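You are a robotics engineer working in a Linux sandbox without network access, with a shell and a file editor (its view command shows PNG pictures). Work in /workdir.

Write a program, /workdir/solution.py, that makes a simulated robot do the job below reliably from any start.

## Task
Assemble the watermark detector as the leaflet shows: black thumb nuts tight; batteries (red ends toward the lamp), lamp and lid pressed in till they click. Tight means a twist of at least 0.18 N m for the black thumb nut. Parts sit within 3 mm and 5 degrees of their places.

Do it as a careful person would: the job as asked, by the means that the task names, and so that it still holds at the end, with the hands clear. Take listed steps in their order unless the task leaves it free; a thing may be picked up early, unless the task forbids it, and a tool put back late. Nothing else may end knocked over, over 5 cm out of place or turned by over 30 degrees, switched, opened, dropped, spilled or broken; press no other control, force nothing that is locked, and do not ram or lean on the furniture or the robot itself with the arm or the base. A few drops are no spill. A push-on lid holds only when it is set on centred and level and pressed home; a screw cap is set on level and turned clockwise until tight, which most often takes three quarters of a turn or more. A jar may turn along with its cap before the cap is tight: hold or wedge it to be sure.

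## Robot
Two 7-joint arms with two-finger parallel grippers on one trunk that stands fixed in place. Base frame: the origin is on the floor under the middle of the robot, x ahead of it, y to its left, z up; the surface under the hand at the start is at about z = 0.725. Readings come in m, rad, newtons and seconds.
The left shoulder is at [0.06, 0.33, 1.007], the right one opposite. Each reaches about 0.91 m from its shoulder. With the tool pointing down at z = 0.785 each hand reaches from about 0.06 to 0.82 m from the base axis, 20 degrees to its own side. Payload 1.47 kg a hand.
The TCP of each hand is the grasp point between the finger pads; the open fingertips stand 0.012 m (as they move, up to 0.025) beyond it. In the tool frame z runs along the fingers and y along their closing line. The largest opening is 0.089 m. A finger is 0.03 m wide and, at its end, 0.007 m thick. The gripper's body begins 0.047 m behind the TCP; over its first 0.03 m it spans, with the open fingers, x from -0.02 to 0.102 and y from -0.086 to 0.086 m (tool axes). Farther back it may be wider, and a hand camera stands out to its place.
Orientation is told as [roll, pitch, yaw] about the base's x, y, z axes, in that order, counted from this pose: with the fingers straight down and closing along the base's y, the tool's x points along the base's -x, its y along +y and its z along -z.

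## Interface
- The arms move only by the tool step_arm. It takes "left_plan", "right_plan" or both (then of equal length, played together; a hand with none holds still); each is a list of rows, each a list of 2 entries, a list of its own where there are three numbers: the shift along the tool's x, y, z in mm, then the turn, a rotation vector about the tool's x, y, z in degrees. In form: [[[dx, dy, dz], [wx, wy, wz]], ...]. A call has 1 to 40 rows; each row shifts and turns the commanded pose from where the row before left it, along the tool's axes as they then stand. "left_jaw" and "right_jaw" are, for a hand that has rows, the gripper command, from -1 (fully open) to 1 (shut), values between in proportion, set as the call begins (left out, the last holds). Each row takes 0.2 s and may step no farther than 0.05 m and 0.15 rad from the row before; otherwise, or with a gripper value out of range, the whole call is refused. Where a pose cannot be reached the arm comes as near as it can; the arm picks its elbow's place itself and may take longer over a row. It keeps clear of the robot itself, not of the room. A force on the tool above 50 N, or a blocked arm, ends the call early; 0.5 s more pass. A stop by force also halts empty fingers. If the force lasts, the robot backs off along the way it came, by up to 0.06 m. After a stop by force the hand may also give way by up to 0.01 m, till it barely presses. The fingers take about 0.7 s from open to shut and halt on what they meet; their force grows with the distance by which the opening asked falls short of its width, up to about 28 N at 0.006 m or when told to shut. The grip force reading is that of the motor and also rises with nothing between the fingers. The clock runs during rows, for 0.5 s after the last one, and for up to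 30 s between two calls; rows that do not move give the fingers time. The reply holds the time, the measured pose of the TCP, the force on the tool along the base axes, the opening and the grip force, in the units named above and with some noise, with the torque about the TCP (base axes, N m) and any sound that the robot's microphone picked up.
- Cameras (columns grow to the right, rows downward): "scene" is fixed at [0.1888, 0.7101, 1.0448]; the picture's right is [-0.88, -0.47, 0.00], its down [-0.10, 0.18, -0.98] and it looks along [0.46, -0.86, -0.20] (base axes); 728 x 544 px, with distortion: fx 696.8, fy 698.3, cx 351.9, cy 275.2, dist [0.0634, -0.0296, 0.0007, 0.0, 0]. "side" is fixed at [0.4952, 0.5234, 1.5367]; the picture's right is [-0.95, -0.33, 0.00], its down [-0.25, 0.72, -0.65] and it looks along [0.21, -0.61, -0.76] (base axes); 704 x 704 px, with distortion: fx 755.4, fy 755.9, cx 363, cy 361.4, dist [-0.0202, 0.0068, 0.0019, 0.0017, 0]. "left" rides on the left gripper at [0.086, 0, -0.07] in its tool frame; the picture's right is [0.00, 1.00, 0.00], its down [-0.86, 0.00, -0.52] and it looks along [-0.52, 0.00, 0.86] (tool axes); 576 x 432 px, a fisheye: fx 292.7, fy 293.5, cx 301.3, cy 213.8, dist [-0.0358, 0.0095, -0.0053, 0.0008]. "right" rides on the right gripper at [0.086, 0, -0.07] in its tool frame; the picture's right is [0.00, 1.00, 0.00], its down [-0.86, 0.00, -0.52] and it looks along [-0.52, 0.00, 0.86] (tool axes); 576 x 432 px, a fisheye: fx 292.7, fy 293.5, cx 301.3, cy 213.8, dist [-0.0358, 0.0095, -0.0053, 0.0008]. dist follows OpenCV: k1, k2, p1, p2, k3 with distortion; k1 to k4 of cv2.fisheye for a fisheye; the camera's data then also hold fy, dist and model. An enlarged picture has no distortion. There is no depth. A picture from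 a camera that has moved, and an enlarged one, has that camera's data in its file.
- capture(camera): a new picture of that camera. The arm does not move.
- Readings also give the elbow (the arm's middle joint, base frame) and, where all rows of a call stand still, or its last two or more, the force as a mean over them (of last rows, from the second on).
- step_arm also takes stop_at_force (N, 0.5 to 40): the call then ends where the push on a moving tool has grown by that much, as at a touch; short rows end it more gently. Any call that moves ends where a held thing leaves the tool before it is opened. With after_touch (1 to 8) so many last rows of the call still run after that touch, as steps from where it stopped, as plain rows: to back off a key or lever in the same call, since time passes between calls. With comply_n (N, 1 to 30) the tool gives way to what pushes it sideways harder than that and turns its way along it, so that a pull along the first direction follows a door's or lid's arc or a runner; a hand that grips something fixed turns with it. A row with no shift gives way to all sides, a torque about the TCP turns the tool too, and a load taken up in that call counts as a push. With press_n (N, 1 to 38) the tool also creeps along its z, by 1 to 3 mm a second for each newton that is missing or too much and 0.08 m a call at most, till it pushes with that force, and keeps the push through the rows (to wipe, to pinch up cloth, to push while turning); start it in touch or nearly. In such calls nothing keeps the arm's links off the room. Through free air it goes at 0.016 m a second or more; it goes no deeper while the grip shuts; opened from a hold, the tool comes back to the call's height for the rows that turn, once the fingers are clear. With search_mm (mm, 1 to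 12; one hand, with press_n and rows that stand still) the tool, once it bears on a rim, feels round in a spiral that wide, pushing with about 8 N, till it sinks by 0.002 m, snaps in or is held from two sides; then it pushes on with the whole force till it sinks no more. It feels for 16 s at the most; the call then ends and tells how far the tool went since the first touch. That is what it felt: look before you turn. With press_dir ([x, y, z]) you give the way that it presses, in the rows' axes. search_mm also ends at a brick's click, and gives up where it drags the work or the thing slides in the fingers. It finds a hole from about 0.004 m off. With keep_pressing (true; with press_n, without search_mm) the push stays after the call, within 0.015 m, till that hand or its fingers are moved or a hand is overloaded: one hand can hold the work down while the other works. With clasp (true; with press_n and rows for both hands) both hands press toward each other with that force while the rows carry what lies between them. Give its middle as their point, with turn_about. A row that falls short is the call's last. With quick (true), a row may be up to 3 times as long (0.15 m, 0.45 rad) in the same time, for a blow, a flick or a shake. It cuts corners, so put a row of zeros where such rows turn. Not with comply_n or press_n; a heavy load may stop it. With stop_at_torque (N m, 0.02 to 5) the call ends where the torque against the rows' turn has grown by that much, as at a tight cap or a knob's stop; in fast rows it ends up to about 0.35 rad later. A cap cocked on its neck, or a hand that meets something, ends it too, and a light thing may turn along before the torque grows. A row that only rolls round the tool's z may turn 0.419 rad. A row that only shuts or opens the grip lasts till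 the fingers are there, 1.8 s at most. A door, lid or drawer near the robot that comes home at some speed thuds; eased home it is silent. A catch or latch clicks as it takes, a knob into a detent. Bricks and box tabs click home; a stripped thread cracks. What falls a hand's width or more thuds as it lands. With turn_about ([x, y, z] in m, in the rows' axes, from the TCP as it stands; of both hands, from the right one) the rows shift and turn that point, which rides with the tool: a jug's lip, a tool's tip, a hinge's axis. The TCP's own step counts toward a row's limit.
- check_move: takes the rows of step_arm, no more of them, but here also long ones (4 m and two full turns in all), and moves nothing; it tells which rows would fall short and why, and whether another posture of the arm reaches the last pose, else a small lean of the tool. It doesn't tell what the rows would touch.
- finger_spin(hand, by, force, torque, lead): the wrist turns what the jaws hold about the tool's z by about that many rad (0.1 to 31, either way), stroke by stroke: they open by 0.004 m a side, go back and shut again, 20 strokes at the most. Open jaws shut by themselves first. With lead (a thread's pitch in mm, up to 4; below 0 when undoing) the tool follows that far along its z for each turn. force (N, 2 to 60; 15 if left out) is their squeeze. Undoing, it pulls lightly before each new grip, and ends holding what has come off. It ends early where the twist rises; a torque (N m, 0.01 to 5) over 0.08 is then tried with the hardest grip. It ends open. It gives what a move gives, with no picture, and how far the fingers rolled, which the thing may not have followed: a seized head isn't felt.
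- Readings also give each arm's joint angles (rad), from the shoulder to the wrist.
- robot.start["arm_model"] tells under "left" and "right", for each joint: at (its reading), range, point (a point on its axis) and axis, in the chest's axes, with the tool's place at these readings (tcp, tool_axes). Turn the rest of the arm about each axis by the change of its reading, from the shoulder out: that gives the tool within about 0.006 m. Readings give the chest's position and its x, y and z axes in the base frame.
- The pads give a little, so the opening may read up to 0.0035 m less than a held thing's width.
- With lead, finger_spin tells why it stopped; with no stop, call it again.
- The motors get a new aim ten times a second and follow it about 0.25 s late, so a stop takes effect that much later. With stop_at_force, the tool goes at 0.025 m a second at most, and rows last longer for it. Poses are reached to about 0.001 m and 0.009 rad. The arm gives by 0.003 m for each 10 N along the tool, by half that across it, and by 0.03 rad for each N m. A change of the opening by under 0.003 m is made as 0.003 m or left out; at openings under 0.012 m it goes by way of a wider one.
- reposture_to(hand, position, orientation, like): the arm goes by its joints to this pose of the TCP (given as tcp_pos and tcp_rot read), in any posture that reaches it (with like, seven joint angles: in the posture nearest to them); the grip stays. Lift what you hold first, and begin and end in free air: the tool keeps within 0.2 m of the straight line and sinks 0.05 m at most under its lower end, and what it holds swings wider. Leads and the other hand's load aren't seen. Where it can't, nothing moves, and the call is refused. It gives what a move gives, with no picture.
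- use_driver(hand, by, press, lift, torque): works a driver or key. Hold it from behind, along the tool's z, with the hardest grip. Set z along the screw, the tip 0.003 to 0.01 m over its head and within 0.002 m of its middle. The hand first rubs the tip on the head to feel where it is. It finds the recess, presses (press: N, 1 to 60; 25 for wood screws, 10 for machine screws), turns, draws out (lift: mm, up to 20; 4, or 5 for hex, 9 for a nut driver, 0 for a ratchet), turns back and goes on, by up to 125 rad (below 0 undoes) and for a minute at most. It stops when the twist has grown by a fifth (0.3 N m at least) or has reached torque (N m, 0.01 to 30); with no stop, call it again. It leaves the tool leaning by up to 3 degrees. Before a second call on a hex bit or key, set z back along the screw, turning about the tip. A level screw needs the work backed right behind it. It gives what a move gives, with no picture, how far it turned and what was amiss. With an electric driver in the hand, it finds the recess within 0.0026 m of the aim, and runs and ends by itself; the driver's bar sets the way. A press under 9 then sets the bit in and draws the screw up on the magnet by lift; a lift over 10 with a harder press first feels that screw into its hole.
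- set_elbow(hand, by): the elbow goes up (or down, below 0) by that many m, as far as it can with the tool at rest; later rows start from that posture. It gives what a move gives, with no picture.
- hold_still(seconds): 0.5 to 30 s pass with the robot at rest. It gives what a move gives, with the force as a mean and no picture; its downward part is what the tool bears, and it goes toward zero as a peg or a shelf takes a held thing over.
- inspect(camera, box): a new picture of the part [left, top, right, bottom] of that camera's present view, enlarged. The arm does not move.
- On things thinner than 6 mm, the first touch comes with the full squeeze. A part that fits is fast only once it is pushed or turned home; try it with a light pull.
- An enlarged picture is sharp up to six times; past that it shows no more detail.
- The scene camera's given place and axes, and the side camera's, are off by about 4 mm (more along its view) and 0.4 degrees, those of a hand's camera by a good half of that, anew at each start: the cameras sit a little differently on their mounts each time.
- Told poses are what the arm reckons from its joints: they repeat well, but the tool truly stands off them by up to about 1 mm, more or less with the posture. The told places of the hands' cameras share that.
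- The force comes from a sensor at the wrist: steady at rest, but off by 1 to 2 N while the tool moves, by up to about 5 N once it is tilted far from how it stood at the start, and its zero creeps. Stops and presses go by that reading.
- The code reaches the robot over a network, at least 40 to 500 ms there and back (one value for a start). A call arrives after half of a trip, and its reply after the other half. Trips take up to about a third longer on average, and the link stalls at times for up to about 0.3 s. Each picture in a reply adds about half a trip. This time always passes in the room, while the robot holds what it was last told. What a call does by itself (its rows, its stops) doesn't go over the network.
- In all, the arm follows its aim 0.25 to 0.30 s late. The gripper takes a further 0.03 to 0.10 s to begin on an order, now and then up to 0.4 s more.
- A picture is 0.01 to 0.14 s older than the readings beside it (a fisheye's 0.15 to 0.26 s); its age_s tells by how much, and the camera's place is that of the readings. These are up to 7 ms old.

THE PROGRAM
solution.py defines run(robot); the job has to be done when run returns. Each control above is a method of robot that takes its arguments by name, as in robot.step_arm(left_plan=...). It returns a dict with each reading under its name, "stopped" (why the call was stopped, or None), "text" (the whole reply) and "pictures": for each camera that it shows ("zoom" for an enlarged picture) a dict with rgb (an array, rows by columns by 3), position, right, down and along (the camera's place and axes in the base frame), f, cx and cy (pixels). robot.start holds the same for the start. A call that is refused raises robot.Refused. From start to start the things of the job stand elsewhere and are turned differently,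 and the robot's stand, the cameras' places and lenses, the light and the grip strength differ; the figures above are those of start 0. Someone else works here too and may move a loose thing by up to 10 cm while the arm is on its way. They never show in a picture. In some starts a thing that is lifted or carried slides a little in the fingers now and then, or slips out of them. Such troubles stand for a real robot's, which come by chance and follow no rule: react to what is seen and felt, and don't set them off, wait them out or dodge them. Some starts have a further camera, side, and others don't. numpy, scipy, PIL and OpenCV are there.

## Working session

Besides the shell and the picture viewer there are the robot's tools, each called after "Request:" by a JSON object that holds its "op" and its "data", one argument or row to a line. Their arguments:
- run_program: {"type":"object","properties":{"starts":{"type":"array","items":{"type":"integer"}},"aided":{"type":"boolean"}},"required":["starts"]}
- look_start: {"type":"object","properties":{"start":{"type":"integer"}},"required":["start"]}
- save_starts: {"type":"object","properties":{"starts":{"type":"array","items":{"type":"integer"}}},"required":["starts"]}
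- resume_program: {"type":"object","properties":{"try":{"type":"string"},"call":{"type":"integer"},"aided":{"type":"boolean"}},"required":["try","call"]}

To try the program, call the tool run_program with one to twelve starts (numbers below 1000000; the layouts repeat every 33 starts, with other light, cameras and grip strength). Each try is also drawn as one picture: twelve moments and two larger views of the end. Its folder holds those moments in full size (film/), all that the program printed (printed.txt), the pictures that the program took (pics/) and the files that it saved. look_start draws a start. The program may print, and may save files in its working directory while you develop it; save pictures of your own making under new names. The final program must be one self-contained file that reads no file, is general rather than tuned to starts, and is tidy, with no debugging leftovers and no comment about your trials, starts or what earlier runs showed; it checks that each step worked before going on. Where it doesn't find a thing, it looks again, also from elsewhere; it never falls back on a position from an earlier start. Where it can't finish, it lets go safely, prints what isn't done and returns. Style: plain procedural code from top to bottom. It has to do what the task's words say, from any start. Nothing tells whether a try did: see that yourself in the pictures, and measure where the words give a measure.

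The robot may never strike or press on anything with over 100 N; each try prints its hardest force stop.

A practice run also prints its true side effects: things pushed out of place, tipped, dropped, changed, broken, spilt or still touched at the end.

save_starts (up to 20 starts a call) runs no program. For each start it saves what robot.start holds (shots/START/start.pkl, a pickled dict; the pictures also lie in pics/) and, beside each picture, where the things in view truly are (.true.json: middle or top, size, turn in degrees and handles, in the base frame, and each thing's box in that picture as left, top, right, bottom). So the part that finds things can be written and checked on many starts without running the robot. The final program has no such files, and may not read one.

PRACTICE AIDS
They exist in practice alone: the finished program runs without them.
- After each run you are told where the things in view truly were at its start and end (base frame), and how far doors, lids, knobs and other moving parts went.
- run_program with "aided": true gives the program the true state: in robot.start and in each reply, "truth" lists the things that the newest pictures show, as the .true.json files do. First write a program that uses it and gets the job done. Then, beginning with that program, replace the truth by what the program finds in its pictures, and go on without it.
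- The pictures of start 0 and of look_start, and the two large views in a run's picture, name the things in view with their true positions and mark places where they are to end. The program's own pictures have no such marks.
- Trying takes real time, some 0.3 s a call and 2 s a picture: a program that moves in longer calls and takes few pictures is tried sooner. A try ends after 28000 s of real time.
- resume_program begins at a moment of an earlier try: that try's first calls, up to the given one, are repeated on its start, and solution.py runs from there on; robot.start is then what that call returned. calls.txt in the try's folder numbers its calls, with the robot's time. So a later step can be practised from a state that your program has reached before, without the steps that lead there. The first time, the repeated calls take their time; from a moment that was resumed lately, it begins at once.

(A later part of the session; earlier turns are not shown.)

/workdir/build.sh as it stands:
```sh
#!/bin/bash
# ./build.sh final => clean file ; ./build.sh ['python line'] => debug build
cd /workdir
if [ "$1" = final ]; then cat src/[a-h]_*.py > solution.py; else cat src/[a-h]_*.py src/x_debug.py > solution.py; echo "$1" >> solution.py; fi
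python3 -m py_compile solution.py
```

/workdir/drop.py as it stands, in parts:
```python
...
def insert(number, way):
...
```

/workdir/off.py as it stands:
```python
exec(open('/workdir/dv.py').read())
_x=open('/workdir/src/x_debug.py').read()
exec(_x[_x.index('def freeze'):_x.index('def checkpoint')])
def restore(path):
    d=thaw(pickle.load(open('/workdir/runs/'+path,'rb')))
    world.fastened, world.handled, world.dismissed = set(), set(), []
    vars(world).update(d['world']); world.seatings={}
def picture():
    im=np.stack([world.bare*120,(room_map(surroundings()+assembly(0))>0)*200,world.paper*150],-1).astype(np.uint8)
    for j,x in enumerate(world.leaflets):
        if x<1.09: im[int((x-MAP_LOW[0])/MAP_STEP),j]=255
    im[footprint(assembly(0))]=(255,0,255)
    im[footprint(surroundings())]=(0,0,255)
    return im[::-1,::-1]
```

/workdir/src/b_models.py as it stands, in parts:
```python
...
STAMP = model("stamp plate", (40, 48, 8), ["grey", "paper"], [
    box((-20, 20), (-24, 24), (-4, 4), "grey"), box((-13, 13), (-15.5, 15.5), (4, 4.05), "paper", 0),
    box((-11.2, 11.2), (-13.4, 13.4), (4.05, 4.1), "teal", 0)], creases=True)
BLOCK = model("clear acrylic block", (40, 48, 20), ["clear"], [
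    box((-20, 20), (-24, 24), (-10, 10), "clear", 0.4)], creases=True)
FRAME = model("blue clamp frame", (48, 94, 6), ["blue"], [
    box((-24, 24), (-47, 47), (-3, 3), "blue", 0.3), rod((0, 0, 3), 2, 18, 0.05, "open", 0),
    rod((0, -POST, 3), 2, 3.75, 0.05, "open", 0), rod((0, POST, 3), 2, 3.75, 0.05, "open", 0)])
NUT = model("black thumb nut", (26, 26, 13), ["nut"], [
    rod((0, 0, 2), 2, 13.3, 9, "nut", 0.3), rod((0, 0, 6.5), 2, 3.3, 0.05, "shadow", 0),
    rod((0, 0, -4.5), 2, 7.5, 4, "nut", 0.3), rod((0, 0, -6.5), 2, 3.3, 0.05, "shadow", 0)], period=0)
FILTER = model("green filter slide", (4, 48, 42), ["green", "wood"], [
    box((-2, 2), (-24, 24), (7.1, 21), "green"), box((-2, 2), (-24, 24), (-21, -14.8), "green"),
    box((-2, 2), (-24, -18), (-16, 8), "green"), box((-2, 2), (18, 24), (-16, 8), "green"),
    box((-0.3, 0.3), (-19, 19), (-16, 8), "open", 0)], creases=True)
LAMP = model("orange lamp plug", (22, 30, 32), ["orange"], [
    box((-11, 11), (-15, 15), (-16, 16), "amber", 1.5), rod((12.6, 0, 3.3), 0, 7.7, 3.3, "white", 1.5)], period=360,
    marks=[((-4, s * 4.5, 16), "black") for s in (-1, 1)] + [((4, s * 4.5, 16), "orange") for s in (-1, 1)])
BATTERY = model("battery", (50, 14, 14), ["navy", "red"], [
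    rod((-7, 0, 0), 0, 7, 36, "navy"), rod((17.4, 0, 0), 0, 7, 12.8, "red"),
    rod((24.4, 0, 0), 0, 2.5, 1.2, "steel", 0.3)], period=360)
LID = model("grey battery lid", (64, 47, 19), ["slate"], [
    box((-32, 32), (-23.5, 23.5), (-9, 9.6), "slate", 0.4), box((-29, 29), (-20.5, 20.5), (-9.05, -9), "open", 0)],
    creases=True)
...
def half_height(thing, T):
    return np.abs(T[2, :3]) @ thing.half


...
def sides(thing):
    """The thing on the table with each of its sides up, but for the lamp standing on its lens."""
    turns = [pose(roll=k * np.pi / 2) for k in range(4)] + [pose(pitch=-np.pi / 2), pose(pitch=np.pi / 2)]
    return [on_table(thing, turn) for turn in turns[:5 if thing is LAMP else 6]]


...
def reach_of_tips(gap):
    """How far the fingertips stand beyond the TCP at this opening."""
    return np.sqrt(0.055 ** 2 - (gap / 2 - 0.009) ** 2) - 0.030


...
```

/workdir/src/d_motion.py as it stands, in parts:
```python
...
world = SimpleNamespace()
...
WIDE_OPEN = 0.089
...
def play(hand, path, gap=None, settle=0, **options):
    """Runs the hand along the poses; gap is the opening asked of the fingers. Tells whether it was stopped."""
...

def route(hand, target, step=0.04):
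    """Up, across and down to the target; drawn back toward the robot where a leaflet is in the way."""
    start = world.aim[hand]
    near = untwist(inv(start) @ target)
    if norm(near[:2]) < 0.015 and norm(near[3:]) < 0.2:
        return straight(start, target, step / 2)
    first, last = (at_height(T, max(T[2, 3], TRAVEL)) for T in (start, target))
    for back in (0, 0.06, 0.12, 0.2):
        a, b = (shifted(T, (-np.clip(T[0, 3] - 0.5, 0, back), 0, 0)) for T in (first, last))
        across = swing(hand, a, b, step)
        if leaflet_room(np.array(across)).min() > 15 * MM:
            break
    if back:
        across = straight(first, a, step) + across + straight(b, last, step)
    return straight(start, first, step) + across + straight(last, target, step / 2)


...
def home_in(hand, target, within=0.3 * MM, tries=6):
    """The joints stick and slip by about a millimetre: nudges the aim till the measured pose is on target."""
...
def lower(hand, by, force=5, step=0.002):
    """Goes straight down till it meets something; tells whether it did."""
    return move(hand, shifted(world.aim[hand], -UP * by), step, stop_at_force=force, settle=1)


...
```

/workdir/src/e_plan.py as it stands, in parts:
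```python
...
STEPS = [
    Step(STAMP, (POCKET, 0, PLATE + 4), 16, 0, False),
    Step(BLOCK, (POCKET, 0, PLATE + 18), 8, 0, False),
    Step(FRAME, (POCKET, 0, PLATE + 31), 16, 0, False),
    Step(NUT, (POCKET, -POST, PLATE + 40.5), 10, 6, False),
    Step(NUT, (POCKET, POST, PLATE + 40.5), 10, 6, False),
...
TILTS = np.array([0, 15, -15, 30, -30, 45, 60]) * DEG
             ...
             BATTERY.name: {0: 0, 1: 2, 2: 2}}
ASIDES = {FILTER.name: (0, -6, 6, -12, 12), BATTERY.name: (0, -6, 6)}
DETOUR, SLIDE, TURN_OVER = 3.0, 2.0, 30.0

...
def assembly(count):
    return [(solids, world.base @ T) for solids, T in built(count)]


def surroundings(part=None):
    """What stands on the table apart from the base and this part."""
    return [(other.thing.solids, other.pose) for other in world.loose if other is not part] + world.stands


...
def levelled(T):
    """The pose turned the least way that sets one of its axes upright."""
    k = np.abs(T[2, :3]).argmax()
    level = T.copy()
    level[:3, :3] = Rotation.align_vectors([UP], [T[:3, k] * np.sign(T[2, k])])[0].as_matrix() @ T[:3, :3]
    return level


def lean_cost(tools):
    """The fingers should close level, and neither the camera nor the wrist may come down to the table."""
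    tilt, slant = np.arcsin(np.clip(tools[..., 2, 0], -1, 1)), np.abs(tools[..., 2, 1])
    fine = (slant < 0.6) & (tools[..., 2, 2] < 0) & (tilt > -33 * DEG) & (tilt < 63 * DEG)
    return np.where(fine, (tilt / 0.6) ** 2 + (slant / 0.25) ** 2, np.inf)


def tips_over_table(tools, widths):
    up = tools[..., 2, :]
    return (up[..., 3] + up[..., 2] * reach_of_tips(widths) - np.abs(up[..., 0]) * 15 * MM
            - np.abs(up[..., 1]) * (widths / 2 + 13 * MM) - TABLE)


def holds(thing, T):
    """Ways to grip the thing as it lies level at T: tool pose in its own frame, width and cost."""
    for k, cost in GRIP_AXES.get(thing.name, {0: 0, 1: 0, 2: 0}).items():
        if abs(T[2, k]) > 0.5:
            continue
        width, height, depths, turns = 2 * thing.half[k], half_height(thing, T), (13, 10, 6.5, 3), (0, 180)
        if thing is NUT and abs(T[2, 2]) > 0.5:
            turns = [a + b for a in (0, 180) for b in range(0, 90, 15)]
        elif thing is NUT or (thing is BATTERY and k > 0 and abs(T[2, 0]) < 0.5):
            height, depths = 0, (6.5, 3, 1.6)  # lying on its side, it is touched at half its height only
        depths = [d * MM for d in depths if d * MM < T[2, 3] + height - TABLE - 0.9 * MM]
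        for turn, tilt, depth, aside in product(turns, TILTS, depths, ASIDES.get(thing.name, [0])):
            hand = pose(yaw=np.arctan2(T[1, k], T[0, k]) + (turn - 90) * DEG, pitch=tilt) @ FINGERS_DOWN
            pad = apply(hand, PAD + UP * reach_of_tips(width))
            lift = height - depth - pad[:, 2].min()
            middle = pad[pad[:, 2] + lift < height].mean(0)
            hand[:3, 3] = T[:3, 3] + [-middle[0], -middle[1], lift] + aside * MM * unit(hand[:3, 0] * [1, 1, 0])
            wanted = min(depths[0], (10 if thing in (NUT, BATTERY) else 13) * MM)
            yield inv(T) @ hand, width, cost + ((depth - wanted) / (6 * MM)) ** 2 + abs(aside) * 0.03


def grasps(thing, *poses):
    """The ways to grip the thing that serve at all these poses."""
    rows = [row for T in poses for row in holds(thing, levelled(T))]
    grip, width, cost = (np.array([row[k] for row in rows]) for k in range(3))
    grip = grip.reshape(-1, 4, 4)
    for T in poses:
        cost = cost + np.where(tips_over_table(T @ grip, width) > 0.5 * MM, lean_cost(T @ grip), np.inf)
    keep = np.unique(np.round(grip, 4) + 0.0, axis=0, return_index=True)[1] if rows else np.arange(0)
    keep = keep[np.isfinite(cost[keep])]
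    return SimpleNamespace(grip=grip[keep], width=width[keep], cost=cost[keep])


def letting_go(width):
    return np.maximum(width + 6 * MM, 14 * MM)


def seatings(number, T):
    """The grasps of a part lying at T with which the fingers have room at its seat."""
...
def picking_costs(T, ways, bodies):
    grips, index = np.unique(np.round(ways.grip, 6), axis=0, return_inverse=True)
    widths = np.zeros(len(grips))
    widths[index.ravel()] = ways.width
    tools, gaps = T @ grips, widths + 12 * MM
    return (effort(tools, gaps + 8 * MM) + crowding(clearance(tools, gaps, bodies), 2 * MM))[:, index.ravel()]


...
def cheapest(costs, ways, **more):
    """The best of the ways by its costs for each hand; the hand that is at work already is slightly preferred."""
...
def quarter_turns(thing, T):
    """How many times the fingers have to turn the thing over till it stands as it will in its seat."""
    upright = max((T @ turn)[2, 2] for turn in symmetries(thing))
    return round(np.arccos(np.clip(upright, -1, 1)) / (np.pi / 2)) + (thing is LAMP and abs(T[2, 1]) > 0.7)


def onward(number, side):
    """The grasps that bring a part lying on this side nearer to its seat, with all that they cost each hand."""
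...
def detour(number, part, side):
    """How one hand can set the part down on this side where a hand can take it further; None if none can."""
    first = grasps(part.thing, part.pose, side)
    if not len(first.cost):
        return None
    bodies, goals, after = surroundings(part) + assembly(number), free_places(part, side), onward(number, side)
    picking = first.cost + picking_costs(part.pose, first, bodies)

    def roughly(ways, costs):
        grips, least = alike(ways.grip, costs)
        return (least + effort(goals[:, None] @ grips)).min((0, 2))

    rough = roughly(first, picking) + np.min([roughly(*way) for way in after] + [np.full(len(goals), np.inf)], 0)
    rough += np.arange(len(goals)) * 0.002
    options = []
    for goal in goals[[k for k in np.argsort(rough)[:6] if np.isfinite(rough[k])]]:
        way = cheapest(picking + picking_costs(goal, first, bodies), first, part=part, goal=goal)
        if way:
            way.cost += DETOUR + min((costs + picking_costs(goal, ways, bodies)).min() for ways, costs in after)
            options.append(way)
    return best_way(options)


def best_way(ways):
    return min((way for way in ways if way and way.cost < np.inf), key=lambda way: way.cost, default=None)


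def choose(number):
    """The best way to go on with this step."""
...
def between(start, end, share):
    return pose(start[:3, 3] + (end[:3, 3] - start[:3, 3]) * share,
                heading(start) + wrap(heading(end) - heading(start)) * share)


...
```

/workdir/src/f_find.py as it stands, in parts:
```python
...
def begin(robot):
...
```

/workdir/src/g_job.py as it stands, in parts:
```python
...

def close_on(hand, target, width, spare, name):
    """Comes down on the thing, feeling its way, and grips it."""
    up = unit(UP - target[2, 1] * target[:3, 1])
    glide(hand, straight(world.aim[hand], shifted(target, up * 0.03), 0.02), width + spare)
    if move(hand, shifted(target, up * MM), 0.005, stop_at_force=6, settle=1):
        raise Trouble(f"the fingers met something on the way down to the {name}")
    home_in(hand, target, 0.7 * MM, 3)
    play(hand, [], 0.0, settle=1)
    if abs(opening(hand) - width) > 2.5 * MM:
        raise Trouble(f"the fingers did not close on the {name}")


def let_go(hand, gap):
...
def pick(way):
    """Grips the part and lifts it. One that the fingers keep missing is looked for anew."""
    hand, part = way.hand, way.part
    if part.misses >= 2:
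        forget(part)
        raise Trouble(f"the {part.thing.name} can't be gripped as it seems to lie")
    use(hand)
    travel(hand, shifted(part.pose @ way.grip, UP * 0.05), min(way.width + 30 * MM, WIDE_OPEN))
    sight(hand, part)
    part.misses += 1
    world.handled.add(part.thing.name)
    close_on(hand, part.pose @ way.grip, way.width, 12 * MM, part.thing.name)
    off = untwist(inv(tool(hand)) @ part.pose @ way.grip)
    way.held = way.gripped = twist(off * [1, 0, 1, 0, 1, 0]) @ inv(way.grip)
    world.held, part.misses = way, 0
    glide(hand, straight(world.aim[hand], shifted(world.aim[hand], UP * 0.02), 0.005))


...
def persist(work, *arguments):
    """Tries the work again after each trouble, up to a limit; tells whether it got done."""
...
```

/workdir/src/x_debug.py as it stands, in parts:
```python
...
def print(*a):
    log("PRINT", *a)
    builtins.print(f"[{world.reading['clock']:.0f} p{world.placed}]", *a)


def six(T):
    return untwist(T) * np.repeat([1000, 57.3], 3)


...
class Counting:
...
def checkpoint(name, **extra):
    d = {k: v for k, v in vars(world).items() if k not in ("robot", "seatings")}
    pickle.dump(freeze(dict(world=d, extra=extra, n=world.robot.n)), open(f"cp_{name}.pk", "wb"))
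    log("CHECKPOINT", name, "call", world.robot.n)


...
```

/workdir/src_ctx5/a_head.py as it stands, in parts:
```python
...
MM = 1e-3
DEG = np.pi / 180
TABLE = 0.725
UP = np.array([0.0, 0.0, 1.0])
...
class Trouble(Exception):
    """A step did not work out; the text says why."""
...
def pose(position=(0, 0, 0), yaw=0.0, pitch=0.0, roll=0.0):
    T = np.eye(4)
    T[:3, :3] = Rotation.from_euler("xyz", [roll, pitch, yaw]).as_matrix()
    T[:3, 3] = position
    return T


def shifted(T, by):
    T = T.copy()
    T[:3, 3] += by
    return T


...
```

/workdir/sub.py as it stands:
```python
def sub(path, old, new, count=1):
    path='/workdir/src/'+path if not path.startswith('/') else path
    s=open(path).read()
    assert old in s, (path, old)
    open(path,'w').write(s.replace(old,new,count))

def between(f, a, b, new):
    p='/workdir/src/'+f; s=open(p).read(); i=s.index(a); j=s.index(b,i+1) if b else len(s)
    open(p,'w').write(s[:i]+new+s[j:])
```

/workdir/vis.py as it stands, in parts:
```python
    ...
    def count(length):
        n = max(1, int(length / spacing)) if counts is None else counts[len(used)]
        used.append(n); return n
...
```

View /tmp/m.png

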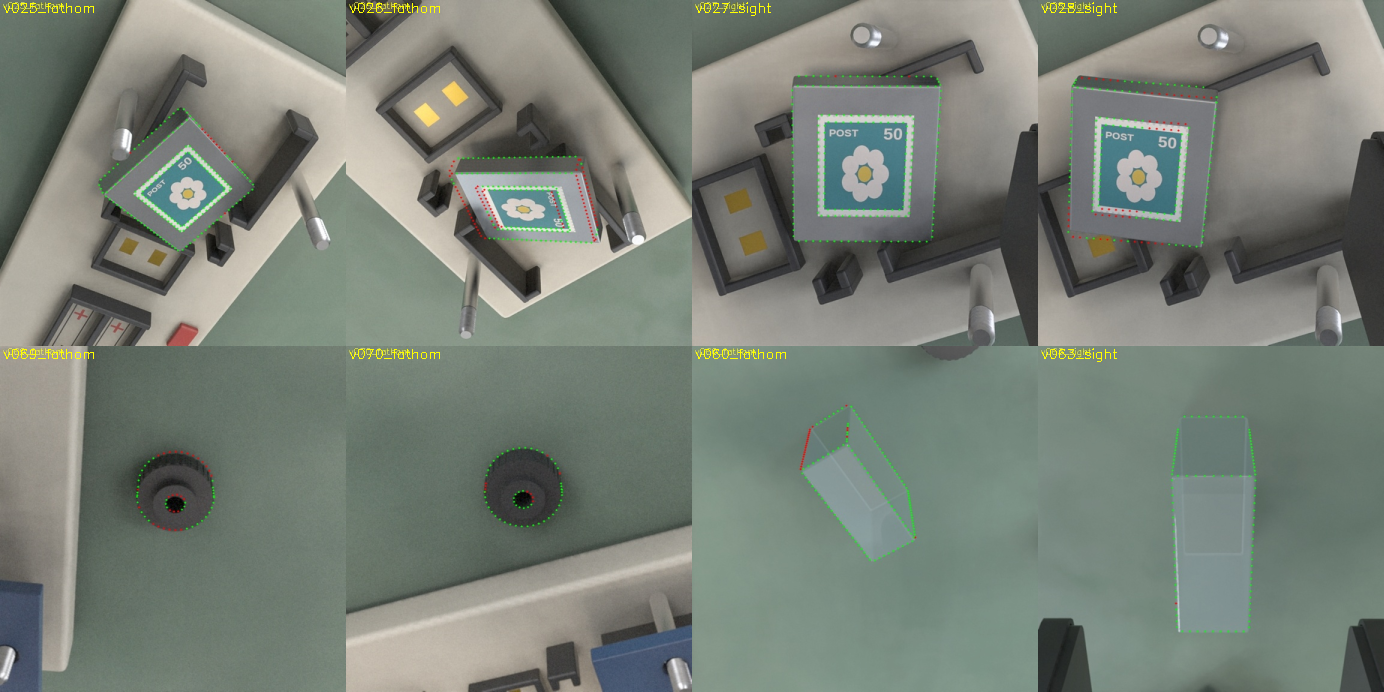

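```bash
cd /workdir; cat > /tmp/t.py <<'EOF'
exec(open('/workdir/off.py').read())
restore('031_start69/cp_1.pk')
def report(n, part):
    thing=part.thing
    print(thing.name,'up',part.pose[2,:3],'turns',quarter_turns(thing,part.pose),'seatings',len(seatings(n,part.pose).cost))
    for side in sides(thing):
        first=grasps(thing,part.pose,side); t0=time.time()
        pk=first.cost+picking_costs(part.pose,first,surroundings(part)+assembly(n)) if len(first.cost) else np.array([np.inf])
        w=detour(n,part,side)
        print('  side',side[2,:3],'turns',quarter_turns(thing,side),'grasps',len(first.cost),'pick',pk.min().round(2),'onward',[(len(a.cost),b.min().round(1)) for a,b in onward(n,side)],'->',w and (w.hand,round(w.cost,1),six(w.grip)),round(time.time()-t0,1))
part=[p for p in world.loose if p.thing is BLOCK][0]
part.pose=pose((0.515,-0.105,0),60*DEG)@sides(BLOCK)[4]
report(1,part)
restore('031_start92/cp_4.pk')
part=[p for p in world.loose if p.thing is NUT][0]
part.pose=pose((0.5525,-0.1737,0),0)@sides(NUT)[2]
report(4,part)
EOF
python3 /tmp/t.py
```

```text
clear acrylic block up [1. 0. 0.] turns 1 seatings 0
  side [0. 0. 1.] turns 0 grasps 3 pick 4.06 onward [(112, np.float64(0.2))] -> None 0.2
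  side [0. 1. 0.] turns 1 grasps 9 pick 4.1 onward [(6, np.float64(33.8)), (6, np.float64(33.8))] -> ('right', np.float64(41.7), array([  9.88,  39.49,   0.  , -52.39, -90.74,  90.74])) 0.3
  side [ 0.  0. -1.] turns 0 grasps 3 pick inf onward [(112, np.float64(0.2))] -> None 0.2
  side [ 0. -1. -0.] turns 1 grasps 9 pick 3.81 onward [(6, np.float64(33.8)), (6, np.float64(33.8))] -> ('right', np.float64(41.2), array([  9.88, -39.49,   0.  ,  52.39, -90.74, -90.74])) 0.3
  side [1. 0. 0.] turns 1 grasps 125 pick 0.0 onward [(3, np.float64(34.1)), (3, np.float64(34.1))] -> ('right', np.float64(37.1), array([ 31.99,   0.  ,   0.  , -69.29, -69.29,  69.29])) 0.6
  side [-1.  0.  0.] turns 1 grasps 0 pick inf onward [(3, np.float64(34.1)), (3, np.float64(34.1))] -> None 0.1Traceback (most recent call last):
  File "/tmp/t.py", line 15, in <module>
    part=[p for p in world.loose if p.thing is NUT][0]
         ~~~~~~~~~~~~~~~~~~~~~~~~~~~~~~~~~~~~~~~~~~^^^
IndexError: list index out of range
```

```bash
cd /workdir; python3 - <<'EOF'
import sys; sys.path.insert(0,'/workdir')
from sub import sub, between
sub('e_plan.py','''    for goal in goals[[k for k in np.argsort(rough)[:6] if np.isfinite(rough[k])]]:
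        way = cheapest(picking + picking_costs(goal, first, bodies), first, part=part, goal=goal)
        if way:
            way.cost += DETOUR + min((costs + picking_costs(goal, ways, bodies)).min() for ways, costs in after)
            options.append(way)
    return best_way(options)
''','''    for k in np.argsort(rough)[:np.isfinite(rough).sum()]:
        way = cheapest(picking + picking_costs(goals[k], first, bodies), first, part=part, goal=goals[k])
        if way:
            way.cost += DETOUR + min((costs + picking_costs(goals[k], ways, bodies)).min() for ways, costs in after)
            options += [way] * int(way.cost < np.inf)
        if len(options) == 6:
            break
    return best_way(options)
''')
EOF
sed -i "s|^part=\[p for p in world.loose if p.thing is NUT\]\[0\]|remember(NUT,np.eye(4)); part=world.loose[-1]|" /tmp/t.py; python3 /tmp/t.py
```

```text
clear acrylic block up [1. 0. 0.] turns 1 seatings 0
  side [0. 0. 1.] turns 0 grasps 3 pick 4.06 onward [(112, np.float64(0.2))] -> ('right', np.float64(7.6), array([   8.08,    0.  ,   24.45,   -0.  , -120.01,   -0.  ])) 0.4
  side [0. 1. 0.] turns 1 grasps 9 pick 4.1 onward [(6, np.float64(33.8)), (6, np.float64(33.8))] -> ('right', np.float64(41.7), array([  9.88,  39.49,   0.  , -52.39, -90.74,  90.74])) 0.3
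  side [ 0.  0. -1.] turns 0 grasps 3 pick inf onward [(112, np.float64(0.2))] -> None 0.2
  side [ 0. -1. -0.] turns 1 grasps 9 pick 3.81 onward [(6, np.float64(33.8)), (6, np.float64(33.8))] -> ('right', np.float64(41.2), array([  9.88, -39.49,   0.  ,  52.39, -90.74, -90.74])) 0.3
  side [1. 0. 0.] turns 1 grasps 125 pick 0.0 onward [(3, np.float64(34.1)), (3, np.float64(34.1))] -> ('right', np.float64(37.1), array([ 31.99,   0.  ,   0.  , -69.29, -69.29,  69.29])) 0.5
  side [-1.  0.  0.] turns 1 grasps 0 pick inf onward [(3, np.float64(34.1)), (3, np.float64(34.1))] -> None 0.1
black thumb nut up [ 0.  0. -1.] turns 2 seatings 0
  side [0. 0. 1.] turns 0 grasps 0 pick inf onward [(864, np.float64(0.0))] -> None 0.5
  side [0. 1. 0.] turns 1 grasps 0 pick inf onward [] -> None 0.1
  side [ 0.  0. -1.] turns 2 grasps 504 pick 0.01 onward [] -> None 1.1
  side [ 0. -1. -0.] turns 1 grasps 0 pick inf onward [] -> None 0.1
  side [1. 0. 0.] turns 1 grasps 0 pick inf onward [] -> None 0.1
  side [-1.  0.  0.] turns 1 grasps 0 pick inf onward [] -> None 0.1
```

```bash
cd /workdir; python3 - <<'EOF'
import sys; sys.path.insert(0,'/workdir')
from sub import sub, between
sub('e_plan.py','''ASIDES = {FILTER.name: (0, -6, 6, -12, 12), BATTERY.name: (0, -6, 6)}
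''','''# How far off their middle things may be gripped, in millimetres, and what each millimetre costs.
ASIDES = {FILTER.name: ((0, -6, 6, -12, 12), 0.03), BATTERY.name: ((0, -6, 6), 0.03), NUT.name: ((0,), 0),
          FRAME.name: ((0, -16, 16, -32, 32), 0.08)}
''')
sub('e_plan.py','''        for turn, tilt, depth, aside in product(turns, TILTS, depths, ASIDES.get(thing.name, [0])):
''','''        asides, rate = ASIDES.get(thing.name, ((0, -9, 9), 0.25))
        for turn, tilt, depth, aside in product(turns, TILTS, depths, asides):
''')
sub('e_plan.py','+ abs(aside) * 0.03','+ abs(aside) * rate')
between('e_plan.py','def grasps(','def letting_go(','''def grasps(thing, start, *goals):
    """The ways to grip the thing at start. They also serve to set it down at the goals, where the fingertips may come
    to the table a little before it does."""
    rows = [row for T in (start, *goals) for row in holds(thing, levelled(T))]
    grip, width, cost = (np.array([row[k] for row in rows]) for k in range(3))
    grip = grip.reshape(-1, 4, 4)
    for T, least in [(start, 0.5)] + [(goal, -7) for goal in goals]:
        height = tips_over_table(T @ grip, width) / MM
        cost = cost + np.where(height > least, lean_cost(T @ grip) + 0.6 * np.maximum(0.5 - height, 0), np.inf)
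    keep = np.unique(np.round(grip, 4) + 0.0, axis=0, return_index=True)[1] if rows else np.arange(0)
    keep = keep[np.isfinite(cost[keep])]
    return SimpleNamespace(grip=grip[keep], width=width[keep], cost=cost[keep])


''')
sub('g_job.py','''def close_on(hand, target, width, spare, name):
    """Comes down on the thing, feeling its way, and grips it."""
''','''def close_on(hand, target, width, spare, name, thin=False):
    """Comes down on the thing, feeling its way, and grips it. For a thin thing the tips go right down to the table."""
''')
sub('g_job.py','''    home_in(hand, target, 0.7 * MM, 3)
    play(hand, [], 0.0, settle=1)
''','''    home_in(hand, target, 0.7 * MM, 3)
    if thin:
        play(hand, [], width + 4 * MM, settle=2)
        lower(hand, 7 * MM, 2.5, 0.001)
    play(hand, [], 0.0, settle=1)
''')
sub('g_job.py','''    close_on(hand, part.pose @ way.grip, way.width, 12 * MM, part.thing.name)
''','''    thin = part.pose[2, 3] + half_height(part.thing, part.pose) < TABLE + 7.5 * MM
    close_on(hand, part.pose @ way.grip, way.width, 12 * MM, part.thing.name, thin)
''')
EOF
cat >> /tmp/t.py <<'EOF'
part.pose=pose((0.5525,-0.2037,0),0)@sides(NUT)[1]
report(4,part)
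for thing,n,k in ((FILTER,5,4),(FILTER,5,1),(LAMP,6,1),(LAMP,6,2),(LAMP,6,4),(LID,9,2),(LID,9,1),(STAMP,0,2),(STAMP,0,1),(FRAME,2,1)):
    part=SimpleNamespace(thing=thing,pose=pose((0.5525,-0.2237,0),0.3)@sides(thing)[k],misses=0); world.loose=[part]
    t0=time.time(); seq=[]
    for _ in range(5):
        w=choose(n); seq.append(w and (round(w.cost,1),round(w.width*1000),round(np.degrees(np.arcsin((part.pose@w.grip)[2,0]))),None if w.goal is None else (w.goal[2,:3].round().astype(int).tolist(),round(tips_over_table(w.goal@w.grip,w.width)*1000))))
        if not w or w.goal is None: break
        part.pose=w.goal
    print(thing.name,sides(thing)[k][2,:3].round(),seq,round(time.time()-t0))
EOF
python3 /tmp/t.py | sed 's/np.float64//g; s/array//g; s/  */ /g' | tail -24
```

```text
black thumb nut up [ 0. 0. -1.] turns 2 seatings 0
 side [0. 0. 1.] turns 0 grasps 0 pick inf onward [(864, (0.0))] -> None 0.7
 side [0. 1. 0.] turns 1 grasps 3 pick 7.65 onward [] -> None 0.3
 side [ 0. 0. -1.] turns 2 grasps 504 pick 0.01 onward [(3, (67.4)), (3, (67.4)), (3, (67.4)), (3, (67.4))] -> ('right', (71.1), ([ 0. , 0. , -21.35, 0. , 0. , 90.01])) 4.2
 side [ 0. -1. -0.] turns 1 grasps 3 pick inf onward [] -> None 0.3
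 side [1. 0. 0.] turns 1 grasps 3 pick inf onward [] -> None 0.3
 side [-1. 0. 0.] turns 1 grasps 3 pick inf onward [] -> None 0.3
black thumb nut up [0. 1. 0.] turns 1 seatings 0
 side [0. 0. 1.] turns 0 grasps 0 pick inf onward [(864, (0.0))] -> None 0.1
 side [0. 1. 0.] turns 1 grasps 42 pick 0.01 onward [] -> None 0.3
 side [ 0. 0. -1.] turns 2 grasps 0 pick inf onward [(3, (67.4)), (3, (67.4)), (3, (67.4)), (3, (67.4))] -> None 0.4
 side [ 0. -1. -0.] turns 1 grasps 0 pick inf onward [] -> None 0.1
 side [1. 0. 0.] turns 1 grasps 0 pick inf onward [] -> None 0.1
 side [-1. 0. 0.] turns 1 grasps 0 pick inf onward [] -> None 0.1
green filter slide [1. 0. 0.] [((8.7), 48, 0, ([1, 0, 0], 1)), ((5.1), 48, 60, None)] 6
green filter slide [0. 1. 0.] [((9.2), 4, 60, ([0, 0, 1], 1)), ((0.2), 48, 0, None)] 2
orange lamp plug [0. 1. 0.] [((46.2), 32, -30, ([1, 0, 0], 9)), ((9.5), 30, -30, ([0, 0, 1], 4)), ((0.1), 30, 0, None)] 2
orange lamp plug [ 0. 0. -1.] [((46.0), 30, -30, ([1, 0, 0], 9)), ((9.6), 30, -30, ([0, 0, 1], 22)), ((0.1), 30, 0, None)] 2
orange lamp plug [1. 0. 0.] [((39.1), 30, 0, ([1, 0, 0], 9)), ((9.7), 30, -30, ([0, 0, 1], 22)), ((0.3), 30, 0, None)] 2
grey battery lid [ 0. 0. -1.] [((15.2), 64, 60, ([0, 1, 0], 3)), ((7.7), 64, 60, ([0, 0, 1], 6)), ((0.4), 47, 0, None)] 3
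grey battery lid [0. 1. 0.] [((7.8), 64, 60, None)] 2
stamp plate [ 0. 0. -1.] [((41.3), 40, 60, ([0, 1, 0], 6)), ((7.8), 40, -30, ([0, 0, 1], 2)), ((0.6), 40, 0, None)] 3
stamp plate [0. 1. 0.] [((10.3), 40, 60, ([0, 0, 1], 1)), ((0.6), 40, 0, None)] 1
blue clamp frame [0. 1. 0.] [((3.9), 48, 60, None)] 0
```

```bash
cd /workdir; python3 - <<'EOF'
import sys; sys.path.insert(0,'/workdir')
from sub import sub, between
sub('e_plan.py','NUT.name: ((0,), 0),','NUT.name: ((0, -4, -7), 0.25),')
sub('e_plan.py','''def grasps(thing, start, *goals):''','''def bite(thing, grips, widths):
    """How far the pads reach over the thing; a round one is touched along its axis only."""
    body, grid = thing.solids[0], np.array(list(product(np.linspace(-1, 1, 5), repeat=3)))
    points = grid * thing.half if body.axis is None else body.centre + grid * body.half * np.eye(3)[body.axis]
    local = (points - grips[:, None, :3, 3]) @ grips[:, :3, :3]
    return np.minimum(15 * MM - np.abs(local[..., 0]), reach_of_tips(widths)[:, None] - local[..., 2]).max(1)


def grasps(thing, start, *goals):''')
sub('e_plan.py','''    grip = grip.reshape(-1, 4, 4)
''','''    grip = grip.reshape(-1, 4, 4)
    cost = np.where(bite(thing, grip, width) > 1.4 * MM, cost, np.inf)
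''')
EOF
python3 /tmp/t.py | sed 's/np.float64//g; s/array//g; s/  */ /g' | tail -24
```

```text
black thumb nut up [ 0. 0. -1.] turns 2 seatings 0
 side [0. 0. 1.] turns 0 grasps 0 pick inf onward [(2592, (0.0))] -> None 1.6
 side [0. 1. 0.] turns 1 grasps 2 pick 6.8 onward [(4, (35.6))] -> ('right', (45.4), ([ 0. , 13.76, -21.92, 46.73, 46.73, -80.93])) 0.7
 side [ 0. 0. -1.] turns 2 grasps 487 pick 0.01 onward [(2, (66.5)), (2, (66.5)), (2, (66.5)), (2, (66.5))] -> ('right', (69.9), ([ 0. , 0. , -21.35, 0. , 0. , 90.01])) 6.3
 side [ 0. -1. -0.] turns 1 grasps 2 pick inf onward [(4, (35.6))] -> None 0.6
 side [1. 0. 0.] turns 1 grasps 2 pick inf onward [(4, (35.6))] -> None 0.6
 side [-1. 0. 0.] turns 1 grasps 2 pick inf onward [(4, (35.6))] -> None 0.6
black thumb nut up [0. 1. 0.] turns 1 seatings 0
 side [0. 0. 1.] turns 0 grasps 4 pick 5.59 onward [(2592, (0.0))] -> ('right', (9.0), ([ 0. , 16.76, 21.92, 90.74, -90.74, 52.39])) 0.7
 side [0. 1. 0.] turns 1 grasps 81 pick 0.01 onward [(4, (35.6))] -> ('right', (38.6), ([ 0. , 18.35, 0. , 69.29, 69.29, -69.29])) 0.7
 side [ 0. 0. -1.] turns 2 grasps 2 pick inf onward [(2, (66.5)), (2, (66.5)), (2, (66.5)), (2, (66.5))] -> None 1.1
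 side [ 0. -1. -0.] turns 1 grasps 0 pick inf onward [(4, (35.6))] -> None 0.1
 side [1. 0. 0.] turns 1 grasps 0 pick inf onward [(4, (35.6))] -> None 0.1
 side [-1. 0. 0.] turns 1 grasps 0 pick inf onward [(4, (35.6))] -> None 0.1
green filter slide [1. 0. 0.] [((8.9), 48, 0, ([1, 0, 0], 1)), ((5.8), 48, 60, None)] 3
green filter slide [0. 1. 0.] [((9.2), 4, 60, ([0, 0, 1], 1)), ((0.2), 48, 0, None)] 2
orange lamp plug [0. 1. 0.] [((46.2), 32, -30, ([1, 0, 0], 9)), ((9.5), 30, -30, ([0, 0, 1], 4)), ((0.1), 30, 0, None)] 2
orange lamp plug [ 0. 0. -1.] [((46.0), 30, -30, ([1, 0, 0], 9)), ((9.6), 30, -30, ([0, 0, 1], 22)), ((0.1), 30, 0, None)] 2
orange lamp plug [1. 0. 0.] [((39.1), 30, 0, ([1, 0, 0], 9)), ((9.7), 30, -30, ([0, 0, 1], 22)), ((0.3), 30, 0, None)] 3
grey battery lid [ 0. 0. -1.] [((15.2), 64, 60, ([0, 1, 0], 3)), ((7.7), 64, 60, ([0, 0, 1], 6)), ((0.4), 47, 0, None)] 5
grey battery lid [0. 1. 0.] [((7.8), 64, 60, None)] 3
stamp plate [ 0. 0. -1.] [((41.3), 40, 60, ([0, 1, 0], 6)), ((7.8), 40, -30, ([0, 0, 1], 2)), ((0.6), 40, 0, None)] 3
stamp plate [0. 1. 0.] [((10.3), 40, 60, ([0, 0, 1], 1)), ((0.6), 40, 0, None)] 1
blue clamp frame [0. 1. 0.] [((3.9), 48, 60, None)] 0
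```

```bash
cd /workdir; python3 - <<'EOF'
import sys; sys.path.insert(0,'/workdir')
from sub import sub, between
sub('d_motion.py','''def route(hand, target, step=0.04):
    """Up, across and down to the target; drawn back toward the robot where a leaflet is in the way."""
    start = world.aim[hand]
''','''def route(hand, target):
    """Up, across and down to the target; drawn back toward the robot where a leaflet is in the way."""
    start, step = world.aim[hand], 0.025 if world.held else 0.04
''')
EOF
cat > drop.py <<'EOF'
ATTEMPTS = 8
run_down = tighten = lambda *a: None
real_insert, DROPPED = insert, []
STEPS[:] = [STEPS[k] for k in KEEP]


def insert(number, way):
    if DROPPED.count(STEPS[number]) >= TIMES:
        return real_insert(number, way)
    DROPPED.append(STEPS[number])
    rng = np.random.default_rng(int(world.reading["clock"] * 1000))
    hand = way.hand
    path = route(hand, shifted(world.base @ way.seat @ inv(way.held), UP * (STEPS[number].rim + 30) * MM))
    k = int(rng.uniform(*SPAN) * len(path))
    play(hand, path[:k] or path[:1])
    play(hand, path[k:k + 2], min(way.width + 14 * MM, WIDE_OPEN), settle=2)
    play(hand, [], 0.0, settle=1)
    raise Trouble(f"DROP {way.part.thing.name} {k}/{len(path)}")


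def run(robot):
    try:
        begin(Counting(robot))
        persist(prepare)
        while world.placed < len(STEPS):
            n = world.placed
            if not persist(carry_out, n):
                print("GIVEN UP", STEPS[n].thing.name)
                checkpoint(f"fail{n}")
                persist(recover)
                if world.placed == n:
                    gone = [p for p in world.loose if p.thing is STEPS[n].thing][:1]
                    world.stands += [(p.thing.solids, p.pose) for p in gone]
                    world.loose = [p for p in world.loose if not any(p is g for g in gone)]
                    STEPS.pop(n)
                    world.seatings = {}
        persist(clear_hands)
    except Exception:
        print(traceback.format_exc()[-900:])
EOF
./build.sh "$(echo 'KEEP, TIMES, SPAN = (5, 6, 7, 8, 9), 1, (0.1, 1.0)'; cat drop.py)"
```

```text
(no output)
```

Request:
{"op": "run_program", "data": {
  "starts": [70,72,88,91]
}}

```text
start 70: the program ran to its end; ended at 570 s after 295 calls; force stops 0; side effects: none; picture: runs/032_start70/film.png
truly, at the start (base frame, m): detector base middle [0.592, 0.015, 0.758], turned -75.0 degrees; stamp plate middle [0.509, -0.162, 0.729], turned -72.0 degrees; clear acrylic block middle [0.49, -0.242, 0.735], turned -74.0 degrees; blue clamp frame middle [0.65, -0.16, 0.74], turned -101.0 degrees; green filter slide middle [0.664, 0.214, 0.756], turned -87.0 degrees; black thumb nut middle [0.415, -0.009, 0.731], turned 179.0 degrees; black thumb nut middle [0.777, -0.231, 0.731], turned -75.0 degrees; orange lamp plug middle [0.443, 0.068, 0.741], turned -65.0 degrees; battery middle [0.621, 0.298, 0.736], turned -81.0 degrees; battery middle [0.672, 0.306, 0.736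], turned -81.0 degrees; grey battery lid middle [0.411, 0.209, 0.734], turned 47.0 degrees; filter holder middle [0.664, 0.214, 0.735], turned 3.0 degrees; battery rest middle [0.646, 0.302, 0.729], turned -81.0 degrees; frame rest middle [0.65, -0.16, 0.731], turned -101.0 degrees
truly, at the end (base frame, m): detector base middle [0.592, 0.015, 0.758], turned -75.0 degrees; stamp plate middle [0.509, -0.162, 0.729], turned -72.0 degrees; clear acrylic block middle [0.49, -0.242, 0.735], turned -74.0 degrees; blue clamp frame middle [0.65, -0.16, 0.74], turned -101.0 degrees; green filter slide middle [0.598, -0.007, 0.768], turned -76.0 degrees; black thumb nut middle [0.413, -0.006, 0.731], turned -179.0 degrees; black thumb nut middle [0.777, -0.231, 0.731], turned -75.0 degrees; orange lamp plug middle [0.591, 0.018, 0.763], turned 105.0 degrees; battery middle [0.586, 0.077, 0.754], turned -75.0 degrees; battery middle [0.567, 0.072, 0.754], turned -75.0 degrees; grey battery lid middle [0.576, 0.075, 0.756], turned -75.0 degrees; green index tab middle [0.47, -0.47, 0.738], turned -88.0 degrees; orange index tab middle [0.47, -0.405, 0.738], turned -99.0 degrees; comb rail middle [0.54, -0.543, 0.759], turned 0.0 degrees; red index tab middle [0.545, -0.47, 0.738], turned -83.0 degrees; purple index tab middle [0.545, -0.405, 0.738], turned -81.0 degrees
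[78 p0] Trouble: DROP green filter slide 14/37
[190 p1] Trouble: the orange lamp plug is not where it was
[219 p1] Trouble: DROP orange lamp plug 5/13
[341 p2] Trouble: DROP battery 8/19
[403 p3] Trouble: DROP battery 3/15
[492 p4] Trouble: DROP grey battery lid 15/45

start 72: the program ran to its end; ended at 637 s after 330 calls; force stops 0; side effects: none; picture: runs/032_start72/film.png
truly, at the start (base frame, m): detector base middle [0.497, 0.102, 0.758], turned 69.0 degrees; stamp plate middle [0.545, -0.124, 0.729], turned -81.0 degrees; clear acrylic block middle [0.462, -0.186, 0.735], turned -69.0 degrees; blue clamp frame middle [0.668, -0.177, 0.74], turned -66.0 degrees; green filter slide middle [0.662, 0.039, 0.756], turned -127.0 degrees; black thumb nut middle [0.469, -0.049, 0.731], turned 104.0 degrees; black thumb nut middle [0.765, -0.071, 0.731], turned -176.0 degrees; orange lamp plug middle [0.683, 0.112, 0.741], turned -27.0 degrees; battery middle [0.715, 0.232, 0.736], turned -66.0 degrees; battery middle [0.763, 0.253, 0.736], turned -66.0 degrees; grey battery lid middle [0.527, 0.271, 0.734], turned -127.0 degrees; frame rest middle [0.668, -0.177, 0.731], turned -66.0 degrees; orange index tab middle [0.52, -0.455, 0.738], turned -99.0 degrees; filter holder middle [0.662, 0.039, 0.735], turned -37.0 degrees
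truly, at the end (base frame, m): detector base middle [0.507, 0.1, 0.758], turned 74.0 degrees; stamp plate middle [0.545, -0.124, 0.729], turned -81.0 degrees; clear acrylic block middle [0.462, -0.186, 0.735], turned -69.0 degrees; blue clamp frame middle [0.668, -0.177, 0.74], turned -66.0 degrees; green filter slide middle [0.513, 0.123, 0.768], turned -106.0 degrees; black thumb nut middle [0.469, -0.049, 0.731], turned 104.0 degrees; black thumb nut middle [0.765, -0.071, 0.731], turned -176.0 degrees; orange lamp plug middle [0.507, 0.101, 0.763], turned 75.0 degrees; battery middle [0.5, 0.038, 0.754], turned 73.0 degrees; battery middle [0.481, 0.044, 0.756], turned 72.0 degrees; grey battery lid middle [0.491, 0.041, 0.756], turned -106.0 degrees; orange index tab middle [0.52, -0.455, 0.738], turned -99.0 degrees; green index tab middle [0.52, -0.52, 0.738], turned -88.0 degrees; purple index tab middle [0.595, -0.455, 0.738], turned -81.0 degrees; red index tab middle [0.595, -0.52, 0.738], turned -83.0 degrees; comb rail middle [0.59, -0.593, 0.759], turned 0.0 degrees
[83 p0] Trouble: DROP green filter slide 11/14
[191 p1] Trouble: DROP orange lamp plug 6/24
[298 p2] Trouble: DROP battery 3/32
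[306 p2] Trouble: the battery lies otherwise than it seemed
[470 p3] Trouble: no hand can take the battery to its place
[477 p3] Trouble: no hand can take the battery to its place
[482 p3] Trouble: no hand can take the battery to its place
[487 p3] Trouble: no hand can take the battery to its place
[491 p3] Trouble: no hand can take the battery to its place
[496 p3] Trouble: no hand can take the battery to its place
[501 p3] Trouble: no hand can take the battery to its place
[506 p3] Trouble: no hand can take the battery to its place
[506 p3] GIVEN UP battery
[516 p3] Trouble: the grey battery lid is not where it was
[551 p3] Trouble: DROP grey battery lid 16/20

start 88: the program ran to its end; ended at 936 s after 441 calls; force stops 0; side effects: none; picture: runs/032_start88/film.png
truly, at the start (base frame, m): detector base middle [0.556, -0.205, 0.758], turned 7.0 degrees; stamp plate middle [0.559, -0.336, 0.729], turned -85.0 degrees; clear acrylic block middle [0.606, -0.445, 0.735], turned -66.0 degrees; blue clamp frame middle [0.661, -0.351, 0.74], turned -102.0 degrees; green filter slide middle [0.624, -0.023, 0.756], turned -63.0 degrees; black thumb nut middle [0.702, -0.499, 0.731], turned -3.0 degrees; black thumb nut middle [0.459, -0.349, 0.731], turned 61.0 degrees; orange lamp plug middle [0.705, 0.019, 0.741], turned -45.0 degrees; battery middle [0.617, 0.147, 0.736], turned -127.0 degrees; battery middle [0.658, 0.116, 0.736], turned -127.0 degrees; grey battery lid middle [0.487, -0.08, 0.734], turned 178.0 degrees; filter holder middle [0.624, -0.023, 0.735], turned 27.0 degrees; battery rest middle [0.637, 0.132, 0.729], turned -127.0 degrees
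truly, at the end (base frame, m): detector base middle [0.554, -0.2, 0.758], turned -53.0 degrees; stamp plate middle [0.558, -0.338, 0.729], turned -86.0 degrees; clear acrylic block middle [0.606, -0.445, 0.735], turned -66.0 degrees; blue clamp frame middle [0.661, -0.351, 0.74], turned -102.0 degrees; green filter slide middle [0.582, -0.103, 0.727], turned 55.0 degrees; black thumb nut middle [0.702, -0.499, 0.731], turned -3.0 degrees; black thumb nut middle [0.459, -0.349, 0.731], turned 61.0 degrees; orange lamp plug middle [0.554, -0.2, 0.763], turned -54.0 degrees; battery middle [0.525, -0.145, 0.756], turned -54.0 degrees; battery middle [0.51, -0.156, 0.754], turned -53.0 degrees; grey battery lid middle [0.517, -0.15, 0.756], turned -53.0 degrees; orange index tab middle [0.52, -0.555, 0.738], turned -99.0 degrees; green index tab middle [0.52, -0.62, 0.738], turned -88.0 degrees; purple index tab middle [0.595, -0.555, 0.738], turned -81.0 degrees; red index tab middle [0.595, -0.62, 0.738], turned -83.0 degrees; frame rest middle [0.661, -0.351, 0.731], turned -102.0 degrees
[111 p0] Trouble: DROP green filter slide 14/22
[173 p0] Trouble: no hand can take the green filter slide to its place
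[184 p0] Trouble: no hand can take the green filter slide to its place
[193 p0] Trouble: no hand can take the green filter slide to its place
[203 p0] Trouble: no hand can take the green filter slide to its place
[212 p0] Trouble: no hand can take the green filter slide to its place
[221 p0] Trouble: no hand can take the green filter slide to its place
[230 p0] Trouble: no hand can take the green filter slide to its place
[230 p0] GIVEN UP green filter slide
[289 p0] Trouble: DROP orange lamp plug 13/19
[396 p1] Trouble: DROP battery 24/25
[602 p1] Trouble: the battery does not go into its seat
[705 p2] Trouble: the battery lies otherwise than it seemed
[773 p2] Trouble: DROP battery 12/17
[791 p2] Trouble: no hand can take the battery to its place
[801 p2] Trouble: no hand can take the battery to its place
[806 p2] Trouble: no hand can take the battery to its place
[811 p2] Trouble: no hand can take the battery to its place
[816 p2] Trouble: no hand can take the battery to its place
[821 p2] Trouble: no hand can take the battery to its place
[821 p2] GIVEN UP battery
[849 p2] Trouble: DROP grey battery lid 9/24

start 91: the program ran to its end; ended at 2117 s after 1243 calls; force stops 0; side effects: none; picture: runs/032_start91/film.png
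truly, at the start (base frame, m): detector base middle [0.659, -0.007, 0.758], turned -95.0 degrees; stamp plate middle [0.559, -0.158, 0.729], turned -87.0 degrees; clear acrylic block middle [0.671, -0.284, 0.735], turned -75.0 degrees; blue clamp frame middle [0.673, -0.196, 0.74], turned -71.0 degrees; green filter slide middle [0.668, 0.265, 0.756], turned -91.0 degrees; black thumb nut middle [0.545, -0.066, 0.731], turned -90.0 degrees; black thumb nut middle [0.446, -0.079, 0.731], turned -149.0 degrees; orange lamp plug middle [0.627, 0.156, 0.741], turned -32.0 degrees; battery middle [0.743, 0.31, 0.736], turned -64.0 degrees; battery middle [0.79, 0.333, 0.736], turned -64.0 degrees; grey battery lid middle [0.47, 0.074, 0.734], turned -25.0 degrees; orange index tab middle [0.52, -0.405, 0.738], turned -99.0 degrees; frame rest middle [0.673, -0.196, 0.731], turned -71.0 degrees; purple index tab middle [0.595, -0.405, 0.738], turned -81.0 degrees; green index tab middle [0.52, -0.47, 0.738], turned -88.0 degrees; blue index tab middle [0.67, -0.405, 0.738], turned -98.0 degrees
truly, at the end (base frame, m): detector base middle [0.659, -0.007, 0.758], turned -95.0 degrees; stamp plate middle [0.559, -0.158, 0.729], turned -87.0 degrees; clear acrylic block middle [0.671, -0.284, 0.735], turned -75.0 degrees; blue clamp frame middle [0.673, -0.196, 0.74], turned -71.0 degrees; green filter slide middle [0.657, -0.031, 0.768], turned 85.0 degrees; black thumb nut middle [0.545, -0.066, 0.731], turned -90.0 degrees; black thumb nut middle [0.446, -0.079, 0.731], turned -149.0 degrees; orange lamp plug middle [0.54, 0.001, 0.74], turned 100.0 degrees; battery middle [0.687, 0.133, 0.732], turned -86.0 degrees; battery middle [0.655, 0.055, 0.754], turned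 -95.0 degrees; grey battery lid middle [0.525, 0.086, 0.734], turned 20.0 degrees; green index tab middle [0.52, -0.47, 0.738], turned -88.0 degrees; orange index tab middle [0.52, -0.405, 0.738], turned -99.0 degrees; comb rail middle [0.59, -0.543, 0.759], turned 0.0 degrees; red index tab middle [0.595, -0.47, 0.738], turned -83.0 degrees; purple index tab middle [0.595, -0.405, 0.738], turned -81.0 degrees
[94 p0] Trouble: DROP green filter slide 15/18
[150 p0] Trouble: the fingers did not close on the green filter slide
[166 p0] Trouble: the fingers did not close on the green filter slide
[172 p0] Trouble: the green filter slide can't be gripped as it seems to lie
[225 p0] Trouble: the fingers did not close on the green filter slide
[271 p0] Trouble: the fingers did not close on the green filter slide
[277 p0] Trouble: the green filter slide can't be gripped as it seems to lie
[413 p1] Trouble: DROP orange lamp plug 7/16
[479 p1] Trouble: the orange lamp plug lies otherwise than it seemed
[498 p1] Trouble: the orange lamp plug lies otherwise than it seemed
[513 p1] Trouble: the orange lamp plug lies otherwise than it seemed
[528 p1] Trouble: the orange lamp plug lies otherwise than it seemed
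[543 p1] Trouble: the orange lamp plug lies otherwise than it seemed
[558 p1] Trouble: the orange lamp plug lies otherwise than it seemed
[573 p1] Trouble: the orange lamp plug lies otherwise than it seemed
[573 p1] GIVEN UP orange lamp plug
[601 p1] Trouble: DROP battery 11/20
[673 p2] Trouble: the fingers did not close on the battery
[689 p2] Trouble: the fingers did not close on the battery
[695 p2] Trouble: the battery can't be gripped as it seems to lie
[714 p2] Trouble: no hand can take the battery to its place
[722 p2] Trouble: no hand can take the battery to its place
[726 p2] Trouble: no hand can take the battery to its place
[731 p2] Trouble: no hand can take the battery to its place
[736 p2] Trouble: no hand can take the battery to its place
[736 p2] GIVEN UP battery
[762 p2] Trouble: DROP grey battery lid 14/25
[972 p2] Trouble: the grey battery lid does not go into its seat
[1142 p2] Trouble: the grey battery lid does not go into its seat
[1338 p2] Trouble: the grey battery lid does not go into its seat
[1522 p2] Trouble: the grey battery lid does not go into its seat
[1698 p2] Trouble: the grey battery lid does not go into its seat
[1889 p2] Trouble: the grey battery lid does not go into its seat
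[2092 p2] Trouble: the grey battery lid does not go into its seat
[2092 p2] GIVEN UP grey battery lid
```

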